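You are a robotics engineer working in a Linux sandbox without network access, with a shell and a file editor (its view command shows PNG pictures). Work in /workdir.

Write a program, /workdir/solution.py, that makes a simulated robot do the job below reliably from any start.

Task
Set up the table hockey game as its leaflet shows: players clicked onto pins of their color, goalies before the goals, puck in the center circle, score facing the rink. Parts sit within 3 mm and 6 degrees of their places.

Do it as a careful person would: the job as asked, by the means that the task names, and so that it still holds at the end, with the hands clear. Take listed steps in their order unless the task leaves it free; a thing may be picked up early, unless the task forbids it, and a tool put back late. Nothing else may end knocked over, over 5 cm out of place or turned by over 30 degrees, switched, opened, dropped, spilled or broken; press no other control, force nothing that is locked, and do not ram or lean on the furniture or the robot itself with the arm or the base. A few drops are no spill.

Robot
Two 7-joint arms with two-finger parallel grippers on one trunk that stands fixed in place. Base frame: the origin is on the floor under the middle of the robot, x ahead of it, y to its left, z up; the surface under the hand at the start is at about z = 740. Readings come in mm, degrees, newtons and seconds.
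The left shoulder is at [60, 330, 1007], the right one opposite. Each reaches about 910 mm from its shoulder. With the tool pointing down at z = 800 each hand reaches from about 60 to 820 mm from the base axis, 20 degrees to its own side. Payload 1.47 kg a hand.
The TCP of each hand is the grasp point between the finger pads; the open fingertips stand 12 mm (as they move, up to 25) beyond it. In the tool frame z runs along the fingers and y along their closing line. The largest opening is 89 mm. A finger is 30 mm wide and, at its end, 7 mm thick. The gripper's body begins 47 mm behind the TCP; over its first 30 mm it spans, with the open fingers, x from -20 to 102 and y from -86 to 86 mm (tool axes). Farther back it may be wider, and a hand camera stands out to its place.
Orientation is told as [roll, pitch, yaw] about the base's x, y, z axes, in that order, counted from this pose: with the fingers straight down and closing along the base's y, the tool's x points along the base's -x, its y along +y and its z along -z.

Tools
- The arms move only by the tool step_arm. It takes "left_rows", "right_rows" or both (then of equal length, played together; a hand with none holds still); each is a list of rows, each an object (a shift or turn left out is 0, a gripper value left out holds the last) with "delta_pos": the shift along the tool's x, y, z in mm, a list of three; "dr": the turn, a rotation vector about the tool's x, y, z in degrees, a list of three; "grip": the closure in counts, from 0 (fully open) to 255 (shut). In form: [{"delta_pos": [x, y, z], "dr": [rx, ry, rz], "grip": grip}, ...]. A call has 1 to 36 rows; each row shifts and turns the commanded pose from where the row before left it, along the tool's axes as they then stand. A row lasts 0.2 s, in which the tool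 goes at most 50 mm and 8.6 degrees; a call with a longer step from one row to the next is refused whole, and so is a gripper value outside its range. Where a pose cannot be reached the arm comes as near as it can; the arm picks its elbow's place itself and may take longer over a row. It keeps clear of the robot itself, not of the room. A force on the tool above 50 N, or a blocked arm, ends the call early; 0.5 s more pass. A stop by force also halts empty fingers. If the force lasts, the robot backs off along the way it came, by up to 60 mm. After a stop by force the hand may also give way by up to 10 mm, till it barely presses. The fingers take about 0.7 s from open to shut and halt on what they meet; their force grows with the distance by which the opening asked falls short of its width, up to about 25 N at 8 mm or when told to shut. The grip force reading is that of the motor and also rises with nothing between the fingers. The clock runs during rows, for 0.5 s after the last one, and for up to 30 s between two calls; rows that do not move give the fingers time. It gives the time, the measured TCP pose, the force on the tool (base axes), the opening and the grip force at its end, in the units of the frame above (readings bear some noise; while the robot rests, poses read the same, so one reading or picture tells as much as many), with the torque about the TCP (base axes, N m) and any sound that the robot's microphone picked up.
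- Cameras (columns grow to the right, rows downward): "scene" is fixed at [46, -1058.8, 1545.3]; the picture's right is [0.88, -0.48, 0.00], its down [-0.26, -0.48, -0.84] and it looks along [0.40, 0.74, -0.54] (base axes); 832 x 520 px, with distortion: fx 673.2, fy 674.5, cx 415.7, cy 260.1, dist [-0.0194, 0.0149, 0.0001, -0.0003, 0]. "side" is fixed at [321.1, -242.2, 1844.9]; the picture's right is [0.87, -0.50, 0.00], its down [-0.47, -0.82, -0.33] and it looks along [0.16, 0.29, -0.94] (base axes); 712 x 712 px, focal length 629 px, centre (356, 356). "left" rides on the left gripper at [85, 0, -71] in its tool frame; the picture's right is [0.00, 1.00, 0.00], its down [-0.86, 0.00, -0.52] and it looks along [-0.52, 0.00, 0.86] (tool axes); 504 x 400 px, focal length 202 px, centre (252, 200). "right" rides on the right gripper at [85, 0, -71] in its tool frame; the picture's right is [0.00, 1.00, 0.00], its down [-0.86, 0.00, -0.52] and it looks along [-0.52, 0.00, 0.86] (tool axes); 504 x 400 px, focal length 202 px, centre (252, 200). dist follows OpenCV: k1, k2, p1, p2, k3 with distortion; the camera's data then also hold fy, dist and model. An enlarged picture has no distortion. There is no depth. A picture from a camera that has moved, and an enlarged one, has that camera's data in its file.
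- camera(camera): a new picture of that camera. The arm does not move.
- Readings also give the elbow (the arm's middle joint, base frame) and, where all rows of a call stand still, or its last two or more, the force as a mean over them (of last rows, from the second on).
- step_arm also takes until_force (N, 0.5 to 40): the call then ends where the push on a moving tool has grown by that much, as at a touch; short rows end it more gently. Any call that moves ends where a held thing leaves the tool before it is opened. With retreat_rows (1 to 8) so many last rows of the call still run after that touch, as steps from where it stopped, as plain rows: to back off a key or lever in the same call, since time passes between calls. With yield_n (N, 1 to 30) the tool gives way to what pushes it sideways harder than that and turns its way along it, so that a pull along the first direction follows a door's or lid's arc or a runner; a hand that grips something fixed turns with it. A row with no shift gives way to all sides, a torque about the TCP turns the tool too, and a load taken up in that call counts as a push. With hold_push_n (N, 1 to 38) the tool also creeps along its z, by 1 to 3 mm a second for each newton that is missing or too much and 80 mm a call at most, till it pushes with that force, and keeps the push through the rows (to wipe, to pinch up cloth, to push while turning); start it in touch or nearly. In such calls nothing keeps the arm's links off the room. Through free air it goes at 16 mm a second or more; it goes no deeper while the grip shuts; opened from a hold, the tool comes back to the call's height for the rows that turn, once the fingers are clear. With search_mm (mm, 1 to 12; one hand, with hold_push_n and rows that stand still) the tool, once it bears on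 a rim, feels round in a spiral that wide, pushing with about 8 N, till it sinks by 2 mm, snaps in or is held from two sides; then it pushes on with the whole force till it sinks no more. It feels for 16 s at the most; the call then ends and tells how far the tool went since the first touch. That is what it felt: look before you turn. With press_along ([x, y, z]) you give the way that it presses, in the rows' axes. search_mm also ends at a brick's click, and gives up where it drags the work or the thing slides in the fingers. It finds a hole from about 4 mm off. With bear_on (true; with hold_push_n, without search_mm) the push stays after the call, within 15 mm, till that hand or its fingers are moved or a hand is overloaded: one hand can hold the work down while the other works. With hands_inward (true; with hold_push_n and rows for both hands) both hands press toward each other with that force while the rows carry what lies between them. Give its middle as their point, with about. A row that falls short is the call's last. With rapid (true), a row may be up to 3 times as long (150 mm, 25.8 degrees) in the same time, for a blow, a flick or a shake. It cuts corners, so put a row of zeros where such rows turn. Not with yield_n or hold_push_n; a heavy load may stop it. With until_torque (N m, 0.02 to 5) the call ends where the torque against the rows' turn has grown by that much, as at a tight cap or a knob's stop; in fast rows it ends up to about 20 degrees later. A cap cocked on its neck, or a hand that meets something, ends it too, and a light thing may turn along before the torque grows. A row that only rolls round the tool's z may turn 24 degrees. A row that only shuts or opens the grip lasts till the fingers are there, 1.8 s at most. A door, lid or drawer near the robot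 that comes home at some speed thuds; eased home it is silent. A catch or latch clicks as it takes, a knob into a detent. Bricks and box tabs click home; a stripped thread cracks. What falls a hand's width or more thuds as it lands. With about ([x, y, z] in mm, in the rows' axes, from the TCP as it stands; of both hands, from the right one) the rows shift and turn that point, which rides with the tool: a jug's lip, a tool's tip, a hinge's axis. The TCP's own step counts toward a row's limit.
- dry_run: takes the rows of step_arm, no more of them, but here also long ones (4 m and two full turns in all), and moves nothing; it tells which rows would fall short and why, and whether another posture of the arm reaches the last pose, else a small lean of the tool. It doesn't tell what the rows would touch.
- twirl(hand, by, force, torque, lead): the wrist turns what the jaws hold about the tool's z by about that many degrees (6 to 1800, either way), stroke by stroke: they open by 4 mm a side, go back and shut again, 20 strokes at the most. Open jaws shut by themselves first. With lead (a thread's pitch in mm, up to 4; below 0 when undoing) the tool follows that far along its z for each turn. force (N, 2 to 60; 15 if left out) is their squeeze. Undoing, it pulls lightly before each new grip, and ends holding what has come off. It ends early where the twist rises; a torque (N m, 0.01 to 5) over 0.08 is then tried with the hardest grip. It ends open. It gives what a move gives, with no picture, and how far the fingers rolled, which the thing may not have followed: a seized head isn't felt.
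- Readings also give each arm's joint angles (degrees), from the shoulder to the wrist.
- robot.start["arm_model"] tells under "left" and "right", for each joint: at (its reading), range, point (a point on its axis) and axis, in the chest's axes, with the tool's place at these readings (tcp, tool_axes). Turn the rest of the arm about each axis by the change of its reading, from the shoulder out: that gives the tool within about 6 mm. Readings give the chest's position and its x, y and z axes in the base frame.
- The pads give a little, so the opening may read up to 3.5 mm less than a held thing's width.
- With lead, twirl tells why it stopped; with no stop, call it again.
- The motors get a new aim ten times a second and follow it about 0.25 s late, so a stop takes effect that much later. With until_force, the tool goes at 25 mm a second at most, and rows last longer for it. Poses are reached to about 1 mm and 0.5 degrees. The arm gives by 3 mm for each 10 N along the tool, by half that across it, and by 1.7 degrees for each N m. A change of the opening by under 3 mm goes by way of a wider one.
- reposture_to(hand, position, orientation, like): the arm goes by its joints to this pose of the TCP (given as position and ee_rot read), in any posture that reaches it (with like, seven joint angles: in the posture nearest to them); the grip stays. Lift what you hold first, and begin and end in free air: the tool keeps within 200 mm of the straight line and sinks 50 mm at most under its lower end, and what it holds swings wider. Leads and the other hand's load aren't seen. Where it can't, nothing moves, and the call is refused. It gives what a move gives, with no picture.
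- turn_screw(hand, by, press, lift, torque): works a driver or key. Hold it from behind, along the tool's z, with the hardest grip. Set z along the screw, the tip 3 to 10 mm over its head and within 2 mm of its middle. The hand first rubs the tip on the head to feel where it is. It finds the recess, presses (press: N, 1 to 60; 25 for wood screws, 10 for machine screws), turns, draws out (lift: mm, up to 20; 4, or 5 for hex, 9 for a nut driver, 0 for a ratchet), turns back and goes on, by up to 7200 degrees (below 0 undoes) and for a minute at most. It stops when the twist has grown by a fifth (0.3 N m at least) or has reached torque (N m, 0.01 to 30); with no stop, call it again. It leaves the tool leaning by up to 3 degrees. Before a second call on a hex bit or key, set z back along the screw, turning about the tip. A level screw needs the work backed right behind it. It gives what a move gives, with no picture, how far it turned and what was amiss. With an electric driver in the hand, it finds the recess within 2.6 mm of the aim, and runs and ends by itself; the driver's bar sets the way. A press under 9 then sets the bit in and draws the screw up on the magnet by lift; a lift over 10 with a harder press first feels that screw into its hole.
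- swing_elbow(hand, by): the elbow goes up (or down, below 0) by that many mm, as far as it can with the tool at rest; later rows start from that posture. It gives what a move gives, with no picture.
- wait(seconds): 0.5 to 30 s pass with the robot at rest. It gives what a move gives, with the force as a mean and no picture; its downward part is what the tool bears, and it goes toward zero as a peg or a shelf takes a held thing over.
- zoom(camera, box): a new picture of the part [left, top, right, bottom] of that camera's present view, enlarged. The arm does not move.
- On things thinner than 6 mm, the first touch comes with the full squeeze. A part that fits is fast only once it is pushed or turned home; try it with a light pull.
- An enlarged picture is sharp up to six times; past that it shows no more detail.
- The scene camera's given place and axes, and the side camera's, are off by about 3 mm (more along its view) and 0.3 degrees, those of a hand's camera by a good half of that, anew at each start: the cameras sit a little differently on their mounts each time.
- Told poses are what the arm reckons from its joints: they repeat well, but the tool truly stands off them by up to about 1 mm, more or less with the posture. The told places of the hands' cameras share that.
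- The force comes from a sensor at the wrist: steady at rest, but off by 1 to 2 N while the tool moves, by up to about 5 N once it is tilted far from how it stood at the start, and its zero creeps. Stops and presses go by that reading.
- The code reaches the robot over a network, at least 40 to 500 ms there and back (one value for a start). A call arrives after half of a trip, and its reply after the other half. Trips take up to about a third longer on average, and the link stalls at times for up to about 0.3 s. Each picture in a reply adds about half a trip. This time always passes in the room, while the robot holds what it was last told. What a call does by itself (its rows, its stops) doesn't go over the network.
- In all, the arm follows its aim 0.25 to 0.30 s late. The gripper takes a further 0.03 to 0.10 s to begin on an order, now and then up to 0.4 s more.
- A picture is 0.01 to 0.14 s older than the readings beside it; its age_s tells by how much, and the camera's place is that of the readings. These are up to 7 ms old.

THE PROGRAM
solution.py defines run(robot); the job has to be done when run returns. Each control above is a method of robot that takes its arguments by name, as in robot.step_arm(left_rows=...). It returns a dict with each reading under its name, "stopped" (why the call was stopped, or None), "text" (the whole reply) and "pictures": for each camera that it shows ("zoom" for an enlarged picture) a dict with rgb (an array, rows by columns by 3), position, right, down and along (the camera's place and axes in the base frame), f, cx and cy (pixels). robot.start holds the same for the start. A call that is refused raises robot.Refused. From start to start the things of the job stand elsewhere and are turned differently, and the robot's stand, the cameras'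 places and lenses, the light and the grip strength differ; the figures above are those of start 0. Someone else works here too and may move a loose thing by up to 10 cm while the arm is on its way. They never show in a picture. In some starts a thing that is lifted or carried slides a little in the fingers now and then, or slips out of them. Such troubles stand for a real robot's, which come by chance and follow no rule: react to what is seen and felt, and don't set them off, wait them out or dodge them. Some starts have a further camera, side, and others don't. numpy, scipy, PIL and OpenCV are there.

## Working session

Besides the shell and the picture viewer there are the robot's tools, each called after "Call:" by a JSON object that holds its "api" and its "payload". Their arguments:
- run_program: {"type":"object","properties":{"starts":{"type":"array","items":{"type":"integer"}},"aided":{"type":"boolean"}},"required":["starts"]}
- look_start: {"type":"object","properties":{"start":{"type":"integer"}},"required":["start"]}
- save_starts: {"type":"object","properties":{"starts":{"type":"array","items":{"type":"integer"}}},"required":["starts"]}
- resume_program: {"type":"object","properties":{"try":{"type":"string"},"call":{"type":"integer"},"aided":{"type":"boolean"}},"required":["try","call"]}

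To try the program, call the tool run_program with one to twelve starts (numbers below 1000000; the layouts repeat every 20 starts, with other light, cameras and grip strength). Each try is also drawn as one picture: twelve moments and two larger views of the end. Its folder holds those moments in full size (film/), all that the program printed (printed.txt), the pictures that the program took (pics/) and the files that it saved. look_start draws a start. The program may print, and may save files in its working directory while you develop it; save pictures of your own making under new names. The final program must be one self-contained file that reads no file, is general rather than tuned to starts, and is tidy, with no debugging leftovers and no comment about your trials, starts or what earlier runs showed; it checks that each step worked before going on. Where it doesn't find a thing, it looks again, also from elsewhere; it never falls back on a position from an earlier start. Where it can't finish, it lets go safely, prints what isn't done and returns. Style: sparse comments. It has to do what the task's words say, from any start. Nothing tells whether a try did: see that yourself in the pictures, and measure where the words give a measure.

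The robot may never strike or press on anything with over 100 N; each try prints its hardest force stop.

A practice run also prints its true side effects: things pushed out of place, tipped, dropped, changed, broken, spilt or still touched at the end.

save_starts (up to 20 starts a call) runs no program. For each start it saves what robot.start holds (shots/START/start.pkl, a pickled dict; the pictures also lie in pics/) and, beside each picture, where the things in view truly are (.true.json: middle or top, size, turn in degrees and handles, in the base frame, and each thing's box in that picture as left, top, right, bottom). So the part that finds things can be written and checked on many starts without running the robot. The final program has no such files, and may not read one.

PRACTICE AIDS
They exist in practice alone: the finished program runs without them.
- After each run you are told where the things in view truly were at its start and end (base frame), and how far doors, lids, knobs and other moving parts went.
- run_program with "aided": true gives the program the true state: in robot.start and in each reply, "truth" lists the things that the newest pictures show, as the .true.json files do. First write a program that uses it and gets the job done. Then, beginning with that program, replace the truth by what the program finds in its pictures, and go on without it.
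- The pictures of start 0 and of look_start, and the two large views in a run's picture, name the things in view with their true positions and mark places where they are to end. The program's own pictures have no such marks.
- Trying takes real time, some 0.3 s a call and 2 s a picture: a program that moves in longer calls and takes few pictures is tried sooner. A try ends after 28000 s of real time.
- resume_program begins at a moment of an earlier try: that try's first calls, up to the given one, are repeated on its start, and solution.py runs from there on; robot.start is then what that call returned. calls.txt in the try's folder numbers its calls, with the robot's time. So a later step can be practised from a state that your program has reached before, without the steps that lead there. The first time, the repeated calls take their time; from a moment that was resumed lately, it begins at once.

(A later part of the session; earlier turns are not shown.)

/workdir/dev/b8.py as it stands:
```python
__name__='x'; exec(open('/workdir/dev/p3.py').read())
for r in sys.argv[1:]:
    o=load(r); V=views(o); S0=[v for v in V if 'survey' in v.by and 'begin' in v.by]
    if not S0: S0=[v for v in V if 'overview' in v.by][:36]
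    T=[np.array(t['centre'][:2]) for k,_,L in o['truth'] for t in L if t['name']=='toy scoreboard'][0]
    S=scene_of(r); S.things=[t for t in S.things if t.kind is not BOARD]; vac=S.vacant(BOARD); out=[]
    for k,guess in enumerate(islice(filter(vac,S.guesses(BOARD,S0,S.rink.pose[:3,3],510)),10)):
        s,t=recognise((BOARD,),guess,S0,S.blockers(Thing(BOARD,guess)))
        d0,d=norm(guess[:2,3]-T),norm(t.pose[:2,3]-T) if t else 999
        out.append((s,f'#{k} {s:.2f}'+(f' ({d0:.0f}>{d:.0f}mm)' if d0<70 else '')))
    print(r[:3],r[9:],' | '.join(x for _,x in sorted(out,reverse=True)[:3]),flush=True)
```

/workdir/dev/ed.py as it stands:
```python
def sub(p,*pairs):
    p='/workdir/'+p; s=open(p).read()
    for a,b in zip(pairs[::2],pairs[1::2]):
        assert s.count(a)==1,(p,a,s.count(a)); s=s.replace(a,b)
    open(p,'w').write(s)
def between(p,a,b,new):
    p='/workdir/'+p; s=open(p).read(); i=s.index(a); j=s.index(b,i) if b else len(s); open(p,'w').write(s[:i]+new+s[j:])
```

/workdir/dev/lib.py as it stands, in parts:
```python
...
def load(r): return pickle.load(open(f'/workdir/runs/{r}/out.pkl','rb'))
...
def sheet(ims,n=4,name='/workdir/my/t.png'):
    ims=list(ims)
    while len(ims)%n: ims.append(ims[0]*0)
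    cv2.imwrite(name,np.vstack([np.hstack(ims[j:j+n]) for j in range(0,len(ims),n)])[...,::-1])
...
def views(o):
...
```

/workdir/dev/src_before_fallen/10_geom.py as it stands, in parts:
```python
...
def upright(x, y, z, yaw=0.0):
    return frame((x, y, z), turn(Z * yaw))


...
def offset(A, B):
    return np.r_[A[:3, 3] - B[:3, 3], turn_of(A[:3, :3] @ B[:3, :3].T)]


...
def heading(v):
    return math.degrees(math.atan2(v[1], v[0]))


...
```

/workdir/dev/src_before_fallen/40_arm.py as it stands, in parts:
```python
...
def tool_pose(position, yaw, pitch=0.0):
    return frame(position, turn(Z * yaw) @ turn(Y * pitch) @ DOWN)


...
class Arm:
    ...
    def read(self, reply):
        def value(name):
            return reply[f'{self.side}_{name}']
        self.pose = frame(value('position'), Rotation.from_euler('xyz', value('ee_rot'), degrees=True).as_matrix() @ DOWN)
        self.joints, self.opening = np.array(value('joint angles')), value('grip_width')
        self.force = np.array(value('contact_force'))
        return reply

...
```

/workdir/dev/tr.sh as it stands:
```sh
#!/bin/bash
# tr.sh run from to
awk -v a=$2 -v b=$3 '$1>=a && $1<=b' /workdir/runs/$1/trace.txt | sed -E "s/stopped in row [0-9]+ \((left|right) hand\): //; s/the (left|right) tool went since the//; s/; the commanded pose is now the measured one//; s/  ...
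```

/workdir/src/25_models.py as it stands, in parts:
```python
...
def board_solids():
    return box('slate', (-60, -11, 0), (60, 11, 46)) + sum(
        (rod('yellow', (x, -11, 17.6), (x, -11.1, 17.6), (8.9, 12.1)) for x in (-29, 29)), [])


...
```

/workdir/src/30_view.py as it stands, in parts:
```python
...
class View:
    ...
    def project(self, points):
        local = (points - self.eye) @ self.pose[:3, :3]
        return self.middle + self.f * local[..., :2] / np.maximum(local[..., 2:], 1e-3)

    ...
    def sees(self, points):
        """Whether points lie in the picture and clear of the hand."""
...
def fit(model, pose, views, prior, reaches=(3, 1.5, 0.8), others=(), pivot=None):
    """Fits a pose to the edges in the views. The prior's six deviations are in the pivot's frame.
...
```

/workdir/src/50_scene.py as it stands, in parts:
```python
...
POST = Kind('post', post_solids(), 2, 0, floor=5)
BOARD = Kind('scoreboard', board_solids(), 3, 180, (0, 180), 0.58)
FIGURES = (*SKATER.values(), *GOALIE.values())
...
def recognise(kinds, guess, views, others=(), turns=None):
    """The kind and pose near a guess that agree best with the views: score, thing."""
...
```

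```bash
cd /workdir; export OMP_NUM_THREADS=1 OPENBLAS_NUM_THREADS=1
python3 - <<'E'
exec(open('/workdir/dev/ed.py').read())
sub('src/50_scene.py',"board_solids(), 3, 180, (0, 180), 0.58)","board_solids(), 3, 180, (0, -7, 7, 180, 173, 187), 0.6)")
E
cat > dev/b10.py <<'E'
"""board in every look_about, confirm, load and verify view"""
__name__='x'; exec(open('/workdir/dev/p3.py').read())
for r in sys.argv[1:]:
    o=load(r); V=views(o); out=[]
    for c,name,n,guess,pose,s in o['fits']:
        if name!='scoreboard' or c=='strays': continue
        if c=='refresh': W=[v for v in V[n:n+6]]; s2,t=recognise((BOARD,),guess,W,(),(0,)); out.append(f'r {s:.2f}>{s2:.2f}')
        if c=='confirm':
            s2,t=recognise((BOARD,),guess,[V[n]],(),(0,)); d=offset(t.pose,pose)[[0,1,5]].round(1)
            s3=max(recognise((BOARD,),guess@upright(0,y,0,a),[V[n]],(),(0,))[0] for y,a in ((35,0),(-35,10),(45,-10)))
            out.append(f'c {s:.2f}>{s2:.2f} {d} off {s3:.2f}')
        if c=='measure_load':
            v=V[n]; p,sh=fit(BOARD.model,guess,[v],(2,.3,.4,.3,3,.5),pivot=tool_pose(v.tool[:3,3],heading(v.tool[:3,1])-90)); out.append(f'H {s:.2f}>{sh:.2f} {offset(p,pose).round(1)}')
    print(r[:3],r[9:],' '.join(out),flush=True)
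E
A=$(cd runs; ls -d 026_*); B=$(cd runs; ls -d 027_*); (timeout 570 python3 dev/b10.py $A > my/a.txt 2>&1 & (timeout 570 python3 dev/b10.py $B; python3 dev/b8.py 024_start49 027_start77 024_start38 026_start63 024_start27 024_start39) > my/b.txt 2>&1; wait); cat my/a.txt my/b.txt | sed -E 's/ +/ /g'
```

```text
026 60 c 0.89>0.94 [-0. 0. 0.] off 0.19 H 0.87>0.98 [-0.3 -0.5 0.8 -0.3 -0.1 0.3] r 0.70>0.85 r 0.78>0.86
026 62 c 0.46>0.73 [ 0.1 -0.5 0.2] off 0.24 H 0.78>0.91 [-0.1 0.2 0.2 0.1 0.1 -0. ] r 0.63>0.83 r 0.61>0.76
026 63 c 0.50>0.84 [ 0.2 -0.1 -0. ] off 0.22 H 0.75>0.90 [ 0.1 -0.4 0.4 -0.3 -0.2 0.1] r 0.75>0.86 r 0.64>0.77
026 64 c 0.71>0.84 [-0.2 -0. 0.1] off 0.24 H 0.76>0.91 [ 0. 0.1 0.1 0. -0. -0. ] r 0.77>0.88 r 0.52>0.79
026 65 c 0.82>0.93 [ 0. 0. -0.] off 0.16 H 0.82>0.94 [-0.1 -0.1 0.1 -0. 0. 0.1] r 0.72>0.86 r 0.67>0.76
026 66 c 0.69>0.83 [-0. 0.1 -0. ] off 0.25 H 0.66>0.85 [-0.1 0.1 0.3 -0.2 0.2 -0. ] r 0.76>0.86 r 0.63>0.76
026 68 c 0.42>0.60 [-0.6 1.4 -0.5] off 0.34 H 0.78>0.93 [-0. 0.1 0.2 0.1 -0. -0. ] r 0.80>0.87 r 0.64>0.77
026 70 c 0.63>0.81 [-0.1 0. 0. ] off 0.22 H 0.83>0.91 [-0. -0.1 -0. -0.1 0. -0. ] r 0.69>0.83 r 0.62>0.78
026 71 c 0.77>0.93 [-0. 0. -0.] off 0.35 H 0.81>0.93 [-0.1 0.5 0. 0.8 -0. -0. ] r 0.70>0.86 r 0.64>0.76
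026 72 c 0.36>0.85 [ 0.1 -0.2 -0. ] off 0.26 H 0.68>0.95 [-0. -0.1 -0.2 -0.1 -0.1 0.1] r 0.52>0.84 r 0.29>0.80
027 61 c 0.75>0.97 [0. 0. 0.] off 0.20 H 0.81>0.97 [-0.1 -0.1 0.1 -0. 0. 0.1] r 0.79>0.84 r 0.73>0.81
027 67 c 0.55>0.87 [ 0. -0. -0.] off 0.23 H 0.78>0.93 [-0. 0.2 0.2 0.2 0. -0. ] r 0.79>0.87 r 0.65>0.76
027 69 c 0.70>0.88 [-0.1 -0.2 0.1] off 0.20 H 0.78>0.92 [-0. -0.1 0.1 -0. 0. 0. ] r 0.68>0.81 r 0.60>0.73
027 73 r 0.37>0.84 r 0.64>0.80 r 0.81>0.00
027 74 c 0.56>0.89 [-0.1 0. 0.1] off 0.45 H 0.83>0.95 [ 0. 0. 0. 0. -0. 0.] r 0.73>0.85 r 0.68>0.79
027 75 r 0.63>0.00 r 0.76>0.86
027 76 c 0.12>0.67 [-0.3 -0.4 0.3] off 0.25 c 0.36>0.80 [-0.2 -0.3 0.2] off 0.31 H 0.80>0.95 [ 0. 0.2 0.1 0. -0.1 -0.1] r 0.72>0.87 r 0.62>0.78
027 77 c -0.08>0.30 [-8.8 -2.9 2.6] off 0.30 c 0.78>0.87 [-0. 0.1 -0.1] off 0.23 H 0.78>0.98 [ 0.2 0.7 0.2 -0.1 -0.1 -0.1] r 0.57>0.83 r 0.46>0.80
027 78 c 0.75>0.80 [0.1 0. 0. ] off 0.23 H 0.74>0.90 [-0. -0.1 0.1 -0.1 -0.1 0.1] r 0.70>0.83 r 0.62>0.75
027 79 r 0.64>0.79 r 0.68>0.00 r 0.70>0.85
024 49 #0 0.82 (7>0mm) | #1 0.44 | #4 0.39
027 77 #0 0.77 (4>1mm) | #5 0.34 | #7 0.34
024 38 #0 0.83 (2>2mm) | #5 0.54 | #9 0.52
026 63 #0 0.87 (6>2mm) | #8 0.56 (53>48mm) | #3 0.49 (49>46mm)
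024 27 #0 0.81 (3>1mm) | #2 0.54 | #6 0.47
024 39 #0 0.83 (6>2mm) | #7 0.54 | #5 0.37
```

```bash
cd /workdir; export OMP_NUM_THREADS=1 OPENBLAS_NUM_THREADS=1; dev/tr.sh 027_start73 515 533 170
cat > dev/h1.py <<'E'
__name__='x'; exec(open('/workdir/dev/p3.py').read())
o=load('027_start73'); V=views(o); c=np.array([545,-447,745.]); ims=[]
for v,d in zip(V,o['views']):
    if d['call']>522 and v.sees(c[None])[0] and len(ims)<12:
        im=np.ascontiguousarray(np.clip(v.rgb*1.2,0,255).astype('u1')); u=v.project(c).astype(int); im=np.pad(im,((130,130),(130,130),(0,0)))[u[1]:u[1]+260,u[0]:u[0]+260].copy(); cv2.putText(im,str(v.n),(4,16),0,.5,(0,255,0),2); ims.append(im)
sheet(ims,6)
E
python3 dev/h1.py
```

```text
 515 1085.8 fit verify end screen v 157 [-1. -0.2 -0.1 -0. -0. -0.1] 0.79
 515 1085.8 fit measure_rink rink v 157 [ 0.2 -0.5 -0.1 -0. -0. -0.2] 0.25
 515 1085.8 MOVE post right cost 0.0 from [ 608.9 -492.9 745. ] yaw 100.5 lean 0.0 to [ 586.1 -211. 759.9] yaw -90.1 lean 0.0 depth 20 grip [ 0. 0. 91.9] spin -180 tilt 0
 517 1090.8 rec confirm post v 158 [0.4 1.4 0. ] 0.86
 520 1096.3 width 9.7 J [-160 -36 136 100 30 56 -136] drift 30
 522 1101.9 {} [598.9, -378.4, 912.8] [-0.4, 1.6, 0.6] 0.0 the held thing left the tool
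 522 1101.9 OPENING 9.7 0.0 [598.9, -378.4, 912.8]
 523 1102.8 width 0.0 J [-132 -32 116 104 31 65 -50] drift 31
 523 1102.8 SETBACK the post slipped out (array([ 599.6, -379.5, 912.1]),)
 533 1119.3 fit <genexpr> rink v 159 [-0.4 -0. -0. 0. 0. 0. ] 0.22
 533 1119.3 fit <genexpr> rink v 159 [-0.3 -1.2 -0. 0. -0. -0. ] 0.18
 533 1119.3 rec refresh end screen v 159 [ 0.7 0.1 -0.4] 0.59
 533 1119.3 rec refresh post holder v 159 [-0.8 1.5 1.5] 0.70
 533 1119.3 rec refresh orange skater v 159 [-0.3 0. -1.1] 0.40
 533 1119.3 rec refresh orange goalie v 159 [-1.4 -0. 0.2] 0.27
 533 1119.3 rec refresh scoreboard v 159 [-0.9 2.4 -0.1] 0.37
 533 1119.3 rec refresh goal v 159 [-1. -0.9 -0. ] 0.46
 533 1119.3 FOUND 26 lacking [post] 0s
```

View /workdir/my/t.png

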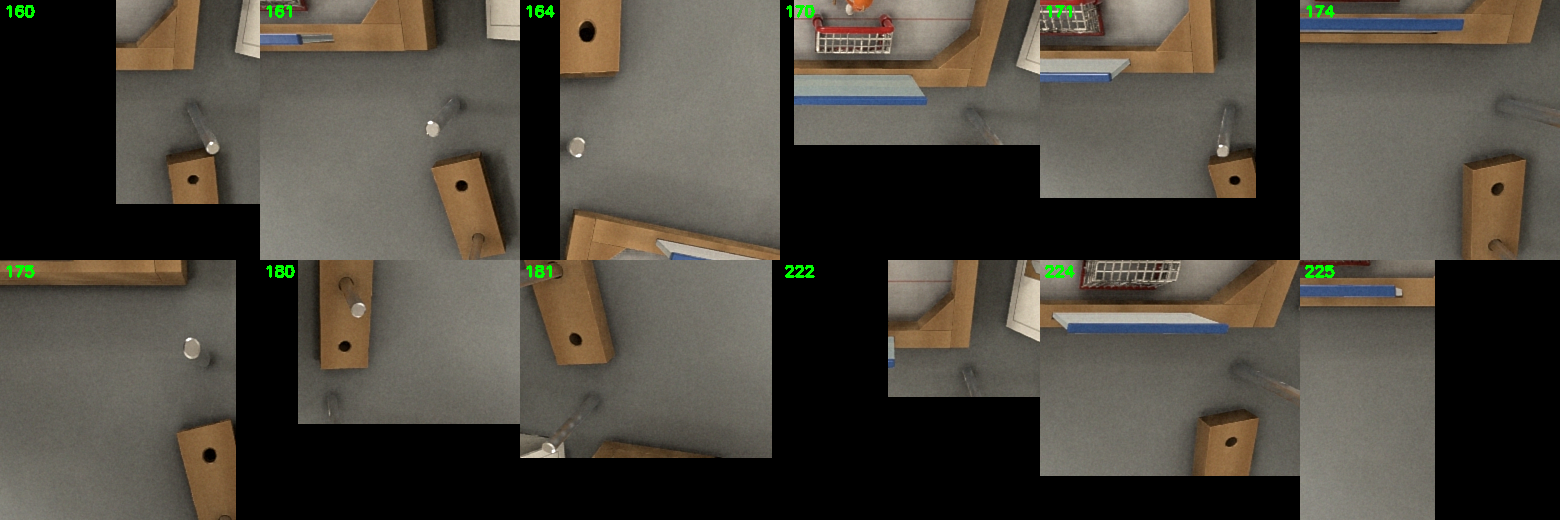

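```bash
cd /workdir; ls; ls src dev; wc -l src/*.py; cat src/50_scene.py
```

```text
dev
my
pics
runs
shots
solution.py
src
start0
dev:
RK.pkl
a.txt
b.txt
b1.py
b10.py
b2.py
b3.py
b4.py
b5.py
b6.py
b7.py
b8.py
b9.py
bias.py
build.py
c1.py
col.py
d1.py
d2.py
d3.py
d4.py
d5.py
d6.py
drop.py
drop2.py
ed.py
exp1.py
exp2.py
exp3.py
exp4.py
f1.py
f2.py
fig1.py
figP.pkl
g1.py
g2.py
g3.py
g4.py
goal1.py
h1.py
hand1.py
hook.py
la.txt
lay0.pkl
lay10.pkl
lay14.pkl
lay16.pkl
lay3.pkl
lay4.pkl
lay8.pkl
lb.txt
lib.py
m1.py
m2.py
m3.py
m4.py
m5.py
p1.py
p2.py
p3.py
p4.py
p5.py
p6.py
q1.py
q2.py
q3.py
rest1.py
rink1.py
rink2.py
s0.py
s1.py
s2.py
s3.py
s4.py
scenes
src_before_fallen
sum.py
t1.py
tr.sh
tt.py
v1.py
y1.pkl
y1.py
y2.py

src:
10_geom.py
20_solids.py
25_models.py
30_view.py
40_arm.py
50_scene.py
60_plan.py
70_job.py
   81 src/10_geom.py
  129 src/20_solids.py
   85 src/25_models.py
  260 src/30_view.py
  162 src/40_arm.py
  199 src/50_scene.py
  262 src/60_plan.py
  379 src/70_job.py
 1557 total
# ---------------------------------------------------------------- the things on the table

class Kind:
    """A sort of thing. It is sought on a grid of that cell through that many degrees, and counts as
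    seen from that score on; tries are the turns that look alike from above, floor is where it stands."""

    def __init__(self, name, solids, cell, turns, tries=(0,), mark=0.3, floor=0):
        self.name, self.cell, self.turns, self.tries, self.mark = name, cell, turns, tries, mark
        self.solids, self.model, self.standing = solids, Model(solids, 0.7 * cell), self
        self.cloud = self.model.cloud(1.6 * cell)
        self.stand = upright(0, 0, TABLE + floor)
        low, high = self.cloud.min(0), self.cloud.max(0)
        self.middle, self.hull = (low + high) / 2, Model(box('none', low, high), 50)
        self.radius = norm(self.cloud[:, :2], axis=1).max()


class Fallen(Kind):
    """A part that lies at that pose, to be gripped about that height of its own and let go of with some lean left."""

    def __init__(self, kind, lying, hold, lean_left=0):
        super().__init__(f'fallen {kind.name}', moved(kind.solids, lying), kind.cell, 360, (0, 180), 0.23)
        leaning = frame(R=turn(Y * lean_left))
        self.standing, self.hold = kind, apply(lying, Z * hold)
        self.righted = shifted(leaning, -Z * apply(leaning, kind.cloud)[:, 2].min()) @ inv(lying)


RINK = Kind('rink', rink_solids(), 4, 360, (0, 180), 0.2)
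RINK.cloud = RINK.cloud[RINK.cloud[:, 2] > FLOOR + 1]
LEAFLET = Kind('leaflet', rod('white', (0, 0, 0), (147, 0, 268), (1.5, 210), BOX), 7, 360, mark=0.6)
WALL = Kind('wall', box('none', (0, -900, 0), (10, 900, 600)), 12, 0)
GLASS = Kind('glass', disc('white', 0, 0, 0, 166, 47.5), 3, 0, mark=0.2)
POST_HOLDER = Kind('post holder', box('wood', (-49, -21.5, 0), (49, 21.5, 26)), 3, 180, mark=0.33)
SCREEN_HOLDER = Kind('screen holder', box('wood', (-70, -42.5, 0), (70, 42.5, 17)), 3, 180, mark=0.4)
GOAL = Kind('goal', goal_solids(), 2.5, 360, (0, 180), 0.25)
SKATER, GOALIE = ({team: Kind(f'{team} {role}', figure_solids(team, role == 'goalie'), 2.5, 360, range(0, 360, 24))
                   for team in TEAMS} for role in ('skater', 'goalie'))
PUCK = Kind('puck', disc('black', 0, 0, 0, 10, 11), 2, 0, mark=0.55)
SCREEN = Kind('end screen', screen_solids(), 2.5, 180, mark=0.2, floor=5)
POST = Kind('post', post_solids(), 2, 0, floor=5)
BOARD = Kind('scoreboard', board_solids(), 3, 180, (0, -7, 7, 180, 173, 187), 0.6)
FIGURES = (*SKATER.values(), *GOALIE.values())
PARTS = (GOAL, *FIGURES, PUCK, SCREEN, POST, BOARD)
FALLEN = [Fallen(GOAL, frame((11, 0, 28.7), turn(Y * -106)), 20, -16), Fallen(GOAL, frame((-19, 0, 5.3), turn(Y * 95)), 20, 5),
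          *(Fallen(kind, frame((-32, 0, 11), turn(Y * 90) @ turn(Z * roll)), 41)
            for kind, roll in product(FIGURES, (-90, -30, -150, 20, 160)))]
DOUBT = {LEAFLET: 7, GLASS: 5}  # extra room kept from things that are only roughly known
FRONT = 195  # where the robot's own stand ends
HIGH = TABLE + 310  # at this height the hand clears everything
STOCK = {LEAFLET: 2, SCREEN_HOLDER: 1, SCREEN: 2, POST_HOLDER: 1, POST: 2, GOAL: 2,
         **dict.fromkeys(SKATER.values(), 5), **dict.fromkeys(GOALIE.values(), 1), BOARD: 1, PUCK: 1, GLASS: 1}
LOOKALIKES = {SKATER[team]: (GOALIE[team],) for team in TEAMS}
HELD_BY = {POST: POST_HOLDER, SCREEN: SCREEN_HOLDER}
DIGITS = grid(np.r_[-39:-18:2, 19:40:2], [-11], np.arange(5, 31, 2)).reshape(-1, 3)
SUNK = {POST: 21, SCREEN: 12}
SEATS = {POST: [(-28, 0, 5), (28, 0, 5)], SCREEN: [(0, -25, 5), (0, 25, 5)]}


class Thing:
    def __init__(self, kind, pose):
        self.kind, self.pose, self.place = kind, pose, None

    def middle(self):
        return apply(self.pose, self.kind.middle)

    def cloud(self):
        return apply(self.pose, self.kind.cloud)

    def gap(self, other):
        return cKDTree(other.cloud()).query(self.cloud(), distance_upper_bound=200)[0].min()

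    def stands_at(self, pose, slack=0):
        """Whether a measured pose is its own; only the puck has nothing to guide it."""
        miss = offset(pose, self.pose)
        return norm(miss[:2]) < slack + (1.7 if self.kind is PUCK else 4) and abs(miss[5]) < 4

    def best_views(self, views):
        """The nearest views that show it."""
        cloud = self.cloud()[::11]
        shares = {view: view.sees(cloud).mean() for view in views}
        return sorted((v for v in views if shares[v] > 0.1),
                      key=lambda v: norm(v.eye - self.middle()) / shares[v])[:4 + int(self.kind.radius / 25)]


def recognise(kinds, guess, views, others=(), turns=None):
    """The kind and pose near a guess that agree best with the views: score, thing."""
    views, found = Thing(kinds[0], guess).best_views(views), [(0, 0, None)]
    for kind in kinds if views else ():
        tries = [match(kind.model, [guess @ upright(0, 0, 0, yaw)], views, kind.cell, kind.cell)
                 for yaw in turns or kind.tries]
        for _, pose in sorted(tries, key=lambda t: -t[0])[:3]:
            pose, share = fit(kind.model, pose, views, (3, 3, 0.1, 0, 0, 10 * bool(kind.turns)),
                              np.array([1.5, 0.7, 0.35]) * kind.cell, others)
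            score, evidence = agreement(kind.model, pose, views, others)
            found.append((evidence + 1e3, min(score, share + 0.1), Thing(kind, pose)))
    return max(found, key=lambda f: f[0])[1:]


class Scene:
    def __init__(self, rink):
        self.rink = Thing(RINK, rink)
        self.things = [self.rink]
        self.ground = list(apply(rink, list(product((-210, 210), (-125, 125), [0]))))

    def all(self, *kinds):
        return [thing for thing in self.things if thing.kind in kinds]

    def lacking(self, *kinds):
        return [kind for kind in kinds if sum(thing.kind.standing is kind for thing in self.things) < STOCK[kind]]

    def on_table(self, points):
        """Whether the points lie within the area where things have been seen to stand."""
        return (Delaunay(np.array(self.ground)[:, :2]).find_simplex(points[:, :2]) >= 0).all()

    def blockers(self, thing, but=None, within=30):
        """The things that may hide a part of it."""
        return [(other.kind.model, other.pose) for other in self.things
                if other not in (thing, but) and other.kind not in (GLASS, WALL) and other.gap(thing) < within]

    def guesses(self, kind, views, centre, radius):
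        if kind in HELD_BY:
            return [holder.pose @ frame(seat) for holder in self.all(HELD_BY[kind]) for seat in SEATS[kind]]
        radius += 0.8 * kind.radius * (kind in (LEAFLET, GLASS))
        return seek(kind.model, kind.stand, views, centre, radius, kind.turns, kind.cell)

    def strays(self, kind, views, centre, radius):
        """Scores and things of a kind that may have fallen over or on to the ice."""
        for form, floor in product((kind, *(f for f in FALLEN if f.standing is kind)), (0, FLOOR)):
            if kind in PARTS and kind not in HELD_BY and (floor or form is not kind):
                where = (self.rink.pose[:3, 3], 180) if floor else (centre, radius)
                guesses = seek(form.model, shifted(form.stand, Z * floor), views, *where, form.turns, form.cell)
                for guess in islice(filter(self.vacant(form), guesses), 2):
                    yield recognise((form,), guess, views, self.blockers(Thing(form, guess)))

    def vacant(self, kind):
        """A test of whether such a thing could stand at a pose, among the things that are known."""
        others = [t for t in self.things if HELD_BY.get(kind) is not t.kind and HELD_BY.get(t.kind) is not kind]
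        taken = cKDTree(np.concatenate([t.cloud()[:, :2] for t in others]))
        wall = min([t.pose[0, 3] for t in self.all(WALL)], default=np.inf)

        def test(pose):
            thing = Thing(kind, pose)
            within = (abs(apply(inv(self.rink.pose), thing.middle())[:2]) < (210, 125)).all()
            return (FRONT < thing.middle()[0] < wall and within == (pose[2, 3] > TABLE + FLOOR - 4)
                    and np.mean(taken.query(thing.cloud()[::7, :2])[0] < 6) < 0.3)
        return test

    def find(self, views, centre, radius, astray=False):
        """Adds the things that are still lacking and show in the views."""
        def surplus(found):
            return found[0] - found[1].kind.mark if found[1] else -1

        def take(found, least):
            thing = found[1]
            if surplus(found) > least and self.lacking(thing.kind.standing) and self.vacant(thing.kind)(thing.pose):
                self.things.append(thing)
                self.ground += [thing.middle()] * (thing.kind not in DOUBT and not astray)
                return True
        for kind in filter(self.lacking, STOCK):
            kinds, doubtful, vacant = (kind, *LOOKALIKES.get(kind, ())), [], self.vacant(kind)
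            for guess in self.guesses(kind, views, centre, radius):
                if vacant(guess):
                    found = recognise(self.lacking(*kinds), guess, views, self.blockers(Thing(kind, guess)))
                    if take(found, 0.15):
                        vacant = self.vacant(kind)
                    else:
                        doubtful.append(found)
                if len(doubtful) > 10 or not self.lacking(*kinds):
                    break
            if astray and self.lacking(kind):
                doubtful += self.strays(kind, views, centre, radius)
            for found in sorted(doubtful, key=surplus, reverse=True):
                take(found, 0)
            if self.all(LEAFLET) and not self.all(WALL):
                # nothing is seen behind the leaflet's stand, so that counts as a wall
                self.things.append(Thing(WALL, upright(max(t.pose[0, 3] for t in self.all(LEAFLET)) + 200, 0, TABLE)))
        for board in self.all(BOARD):
            self.read_score(board, views)

    def read_score(self, board, views):
        """Turns the scoreboard's pose round if the views show its digits on the other side."""
        def shown(pose):
            spots, others = apply(pose, DIGITS), self.blockers(board, within=150)
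            facing = {view: unit(spots.mean(0) - view.eye) @ pose[:3, 1] - 0.15 for view in views}
            return sum(weight * np.mean(seen * (sample(view.map('yellow'), view.project(spots)) - 0.15))
                       for view, weight in facing.items() if weight > 0 and (seen := view.unhidden(spots, others)).any())
        turned = board.pose @ upright(0, 0, 0, 180)
        if shown(turned) > shown(board.pose) + 0.01:
            board.pose, board.place = turned, None

    def refresh(self, views, centre, radius):
        """Corrects or drops the things about a point as the views show them, and seeks what lacks."""
        for thing in self.all(*PARTS, *FALLEN, *HELD_BY.values()):
            if norm((thing.middle() - centre)[:2]) < radius and any(v.sees(thing.cloud()).mean() > 0.8 for v in views):
                score, seen = recognise((thing.kind,), thing.pose, views, self.blockers(thing), (0,))
                if score < (0.3 if thing.place else 0.8) * thing.kind.mark:
                    self.things.remove(thing)
                elif not thing.place or (thing.kind not in FIGURES and not thing.stands_at(seen.pose, 1.3)):
                    thing.pose, thing.place = seen.pose, None
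        self.find(views, centre, radius, astray=True)
```

```bash
cd /workdir; cat src/60_plan.py
```

```text
# ---------------------------------------------------------------- grips and plans

class Grip:
    """A way to hold a part, with the fingertips that deep past a point of it.

    The tool may come rolled to one side; the flat sides of the part then square up to the pads.
    """

    def __init__(self, cloud, point, depth, spin, pitch, cost, roll=0, firm=True):
        def centred(tool):
            corner = apply(tool, list(product((-15.5, 15.5), (-roll * 3.5, roll * 3.5), [depth])))[:, 2].min()
            tool = shifted(tool, Z * max(2 - corner, 0))
            x, y, z = apply(inv(tool), cloud).T
            y = y[(abs(x) < 15) & (z < depth)]
            return tool @ frame((0, (y.min() + y.max()) / 2, depth - finger_tip(np.ptp(y)))), np.ptp(y)
        tool = tool_pose(point, spin, pitch)
        self.pose, self.width = centred(tool)
        self.entry, self.span = centred(tool @ frame(R=turn(X * roll)))
        self.cost, self.firm = cost + max(pitch / 10, -pitch / 7) + abs(roll) / 2, firm


@cache
def grips(kind):
    """The grips of a part, best first. Only firm ones can press it home."""
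    cloud, around = kind.model.cloud(1.5), range(0, 360, 30)
    pitches, rolls = (0, -10, 10, -20, 20, -30, 30), (0, -5, 5, -10, 10)
    if kind in FIGURES:
        cloud = cloud[abs(cloud[:, 0]) < 13.6]  # the pads bear on the elbows
        found = [Grip(cloud, (0, -1, 41), 10 if kind in GOALIE.values() else 16, spin + off, pitch, abs(off) / 8)
                 for spin, off, pitch in product((90, 270), (0, -15, 15, -30, 30), pitches)]
        found += [Grip(cloud, (0, 0, 59), 5, spin, pitch, 5, firm=False) for spin, pitch in product(around, pitches)]
    elif kind is GOAL:
        found = [Grip(cloud, (x, 0, 25), 11, spin, pitch, abs(x) / 5, roll)
                 for x, spin, pitch, roll in product((0, -6, 6, -11), (0, 180), (*pitches, -5, 5, -15, 15), rolls)]
    elif kind is BOARD:
        found = [Grip(cloud, (x, 0, 33), 14, spin, pitch, abs(x) / 15, roll)
                 for x, spin, pitch, roll in product((0, -20, 20, -40, 40), (0, 180), pitches, rolls)]
    elif kind is SCREEN:
        found = [Grip(cloud, (0, 0, 54), 11, spin, pitch, 0) for spin, pitch in product((0, 180), pitches)]
    elif kind is POST:
        found = [Grip(cloud, (0, 0, 80), 13, spin, pitch, 0) for spin, pitch in product(around, pitches)]
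    elif kind is PUCK:
        found = [Grip(cloud, turn(Z * spin) @ (x, 0, 6), 4, spin, pitch, abs(pitch) / 5 + abs(x) / 2)
                 for x, spin, pitch in product((0, -5, 5), around, pitches[:5])]
    else:
        found = [Grip(cloud, kind.hold, 12, spin, pitch, 0)
                 for spin, pitch in product((0, 180), (*pitches, -35, -40, 45, 50, 55))]
        if kind.standing in FIGURES:
            found += [Grip(cloud, (0, 0, 11), 8, spin, pitch, 6) for spin, pitch in product((90, 270), pitches)]
    return sorted(found, key=lambda grip: grip.cost)


class Place:
    """Where a part is set down, that deep over pins or into a hole; the leaflet's places are final."""

    def __init__(self, kind, pose, depth=0, final=False):
        self.kind, self.pose, self.depth, self.final = kind, pose, depth, final

    def poses(self):
        turns = range(0, 360, 30) if not self.kind.turns else (0, 180) if self.kind is SCREEN else (0,)
        return [self.pose @ upright(0, 0, 0, yaw) for yaw in turns]


def leaflet_steps(rink):
    def place(kind, depth, *where):
        return Place(kind, rink @ upright(*where), depth, True)
    ends = (-1, 1)
    return [[place(GOAL, 8, s * GOAL_LINE, 0, FLOOR, 90 + 90 * s) for s in ends],
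            *([place((SKATER if i else GOALIE)[team], 8, s * x, y, FLOOR) for i, (x, y) in enumerate(PINS)]
              for team, s in TEAMS.items()),
            [place(PUCK, 0, 0, 0, FLOOR)],
            [place(SCREEN, 14, s * SLOT, 0, BOARDS - 14, 90) for s in ends],
            [place(POST, 20, s * HOLE[0], HOLE[1], BOARDS - 20) for s in ends],
            [place(BOARD, 16, 0, HOLE[1], BOARDS + 64)]]


Move = namedtuple('Move', 'cost arm grip thing place target openings', defaults=[None] * 6)
NO_MOVE = Move(np.inf)


@cache
def hand(opening):
    return Model(hand_solids(opening), 50)


class Room:
    """The free space among the things, but for some that are to be moved."""

    def __init__(self, scene, *but):
        things = [thing for thing in scene.things if thing not in but]
        self.points = np.concatenate([thing.cloud() for thing in things])
        self.doubt = np.concatenate([np.full(len(t.kind.cloud), DOUBT.get(t.kind, 0)) for t in things])
        self.tree = cKDTree(self.points)

    def clearance(self, body, pose):
        centres, radii = apply(pose, body.centre), norm(body.axes, axis=(1, 2)) + 25
        near = np.unique(np.concatenate(self.tree.query_ball_point(centres, radii))).astype(int)
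        return np.min(body.distance(apply(inv(pose), self.points[near])) - self.doubt[near], initial=25)

    def opening(self, tool, width, gaps):
        """The opening that leaves most room on both sides of the fingers: that room, the opening."""
        best = -np.inf, None
        for gap in gaps:
            if gap > best[0]:
                opening = round(min(width + 2 * gap, 88))
                best = max(best, (min(gap, self.clearance(hand(opening), tool)), opening))
        return best

    def route(self, arm, goal, body):
        """The lowest way to a pose that keeps the body clear, or else the clearest."""
        def lack(A, B, need):
            d = offset(A, B)
            poses = arm.between(A, B, np.linspace(0, 1, 2 + int(norm(d[:3]) / 15 + norm(d[3:]) / 5)))
            return max(max(need - self.clearance(body, T), -arm.slack(T) - 3) for T in poses)
        start, ways = arm.aim, []
        needs = [min(self.clearance(body, T) - 1, 14) for T in (start, goal)]
        low = max(start[2, 3], goal[2, 3])
        for height in np.arange(low, max(low, HIGH) + 31, 15):
            up, over = arm.at_height(start, height), arm.at_height(goal, height)
            ways.append((max(lack(start, up, needs[0]), lack(up, over, 14), lack(over, goal, needs[1])), [up, over, goal]))
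            if ways[-1][0] <= 0:
                break
        return min(ways, key=lambda way: way[0])[1]


class Planner:
    """Plans the moves of one part, with a margin round the hand and as if some other things were gone."""

    def __init__(self, scene, arms, margin, thing, *gone):
        self.scene, self.arms, self.margin, self.thing = scene, arms, margin, thing
        self.room, self.known = Room(scene, thing, *gone), {}

    def access(self, arm, tool, width, taking):
        """The cost of having the tool at a pose, and the opening to come or to leave with."""
        key = arm, taking, round(width), np.round(tool, 2).tobytes()
            slack, room, opening = min(arm.slack(tool), arm.slack(shifted(tool, Z * 45))), -np.inf, None
            if slack > 0 and hand(round(width)).lowest(tool) > TABLE:
                room, opening = self.room.opening(tool, width, (8, 5, 3) if taking else (5, 3.5, 2))
            spare = room - self.margin * (1 if taking else 0.5)
            cost = 3 * ramp(-slack, -25, 0) + 6 * ramp(-spare, -4 if taking else -2, 0) ** 2
            cost += 8 * ramp(-arm.posture(tool)[0][5], -24, -12)  # a nearly straight wrist may flip
            cost += sum(4 * math.exp(-(norm(offset(tool, T)) / 25) ** 2) for T in arm.failures)
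            self.known[key] = cost if spare >= 0 else np.inf, opening

    def direct(self, place, start=None, limit=np.inf):
        """The best single move of the part to a place."""
        best, targets = Move(limit), place.poses()
        start = self.thing.pose if start is None else start
        for grip, arm in product(grips(self.thing.kind), self.arms) if place.kind is self.thing.kind else ():
            if grip.cost < best.cost and (grip.firm or not place.final):
                take, wide = self.access(arm, start @ grip.entry, grip.span, True)
                for target in targets:
                    if grip.cost + take < best.cost:
                        put, narrow = self.access(arm, target @ grip.pose, grip.width, False)
                        cost = grip.cost + take + put + 0.2 * (arm is not self.arms[0])
                        if cost < best.cost:
                            best = Move(cost, arm, grip, self.thing, place, target, (wide, narrow))
        return best if best.arm else NO_MOVE

    def spots(self, ice=True, rest=frame()):
        """Free spots for setting the part down, roomy and central ones first; each with its possible turns."""
        kind, rink, taken = self.thing.kind, self.scene.rink.pose, [self.thing.pose]
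        corners = np.array(list(product(*zip(kind.cloud.min(0), kind.cloud.max(0)))))

        def free(pose):
            x, y, _ = abs(apply(inv(rink), apply(pose, corners)).T)
            if pose[2, 3] - rest[2, 3] > TABLE + 1:
                held_up = ice and x.max() < 192 and y.max() < 107
            else:
                held_up = self.scene.on_table(apply(pose, corners))
            return held_up and self.room.clearance(kind.hull, pose) > 6

        def merit(pose):
            return norm((pose - rink)[:2, 3]) / 15 - min(self.room.tree.query(apply(pose, Z * 15))[0], kind.radius + 30)
        poses = [rink @ upright(x, y, FLOOR * (abs(x) < 210 and abs(y) < 125))
                 for x, y in product(range(-352, 353, 22), range(-220, 221, 22))]
        for pose in sorted(poses, key=merit) if kind not in HELD_BY else ():
            if len(taken) < 12 and all(norm((pose - other)[:2, 3]) > 60 for other in taken):
                turns = [pose @ upright(0, 0, 0, yaw) @ shifted(rest, -apply(rest, kind.middle) * (1, 1, 0))
                         for yaw in range(0, 360 if kind.turns else 1, 30)]
                if stops := [Place(kind, T) for T in turns if free(T)]:
                    taken.append(pose)
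                    yield stops

    def detour(self, places, limit=np.inf):
        """The first of two moves that set the part down on the way, for another grip or the other hand."""
        best = Move(limit - 4)
        for stops in self.spots():
            for stop in stops:
                first = self.direct(stop, limit=best.cost)
                for place in places if first.arm else ():
                    cost = first.cost + self.direct(place, stop.pose, best.cost - first.cost).cost
                    if cost < best.cost:
                        best = first._replace(cost=cost)
            if best.arm:
                return best._replace(cost=best.cost + 4)
        return NO_MOVE

    def ways_out(self, arm):
        """Moves that set the part down as it is held: on a free spot, or where it came from."""
        origin = Place(self.thing.kind, self.thing.pose, SUNK.get(self.thing.kind, 0))
        for stops in chain(islice(self.spots(), 4), [[origin]]):
            options = [(*self.access(arm, stop.pose @ inv(arm.held), arm.opening + 3, False), stop) for stop in stops]
            cost, opening, stop = min(options, key=lambda option: option[0])
            if cost < np.inf:
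                yield Move(cost, arm, None, self.thing, stop, stop.pose, (None, opening))

    def any_move(self, places):
        return min((self.direct(place) for place in places), key=cost_of).arm or self.detour(places).arm


def cost_of(move):
    return move.cost


def next_move(scene, arms, things, places):
    """The move to make next, with less room round the hand only if need be; arms[0] is the one at work."""
    for margin, choose in product((2, 0), (easiest_move, making_way)):
        move = choose(partial(Planner, scene, arms, margin), scene, things, places)
        if move.arm:
            return move
    return NO_MOVE


def righting_move(scene, arms, thing):
    """A move toward standing a fallen part on a free spot."""
    spots = Planner(scene, arms, 0, thing).spots(False, thing.kind.righted)
    return next_move(scene, arms, [thing], sum(islice(spots, 4), []))


def easiest_move(plan, scene, things, places):
    """Shares the places out among the parts and gives the easiest of these moves."""
    planners = [plan(thing) for thing in things]
    moves = [[planner.direct(place) for place in places] for planner in planners]
    pairs = zip(*linear_sum_assignment([[min(move.cost, 30) for move in row] for row in moves]))
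    best = min((moves[i][j] for i, j in pairs), key=cost_of)
    for planner in planners if best.cost > 8 else ():
        best = min(best, planner.detour(places, best.cost), key=cost_of)
    return best


def making_way(plan, scene, things, places):
    """A move of another part that frees one of these: on to an open place of its kind, or aside."""
    for thing, other in product(things, scene.things):
        if other.place and other.kind is thing.kind and plan(thing, other).any_move([other.place]):
            move = min(map(plan(other).direct, places), key=cost_of)
            if move.arm:
                return move
    loose = [thing for thing in scene.all(*PARTS) if not thing.place]
    for thing in things:
        for other in sorted(loose, key=thing.gap)[1:5]:
            if plan(thing, other).any_move(places):
                planner = plan(other)
                for stops in planner.spots(ice=False):
                    move = min(map(planner.direct, stops), key=cost_of)
                    if move.arm and norm((move.target - thing.pose)[:2, 3]) > 110 + other.kind.radius:
                        return move
    return NO_MOVE
```

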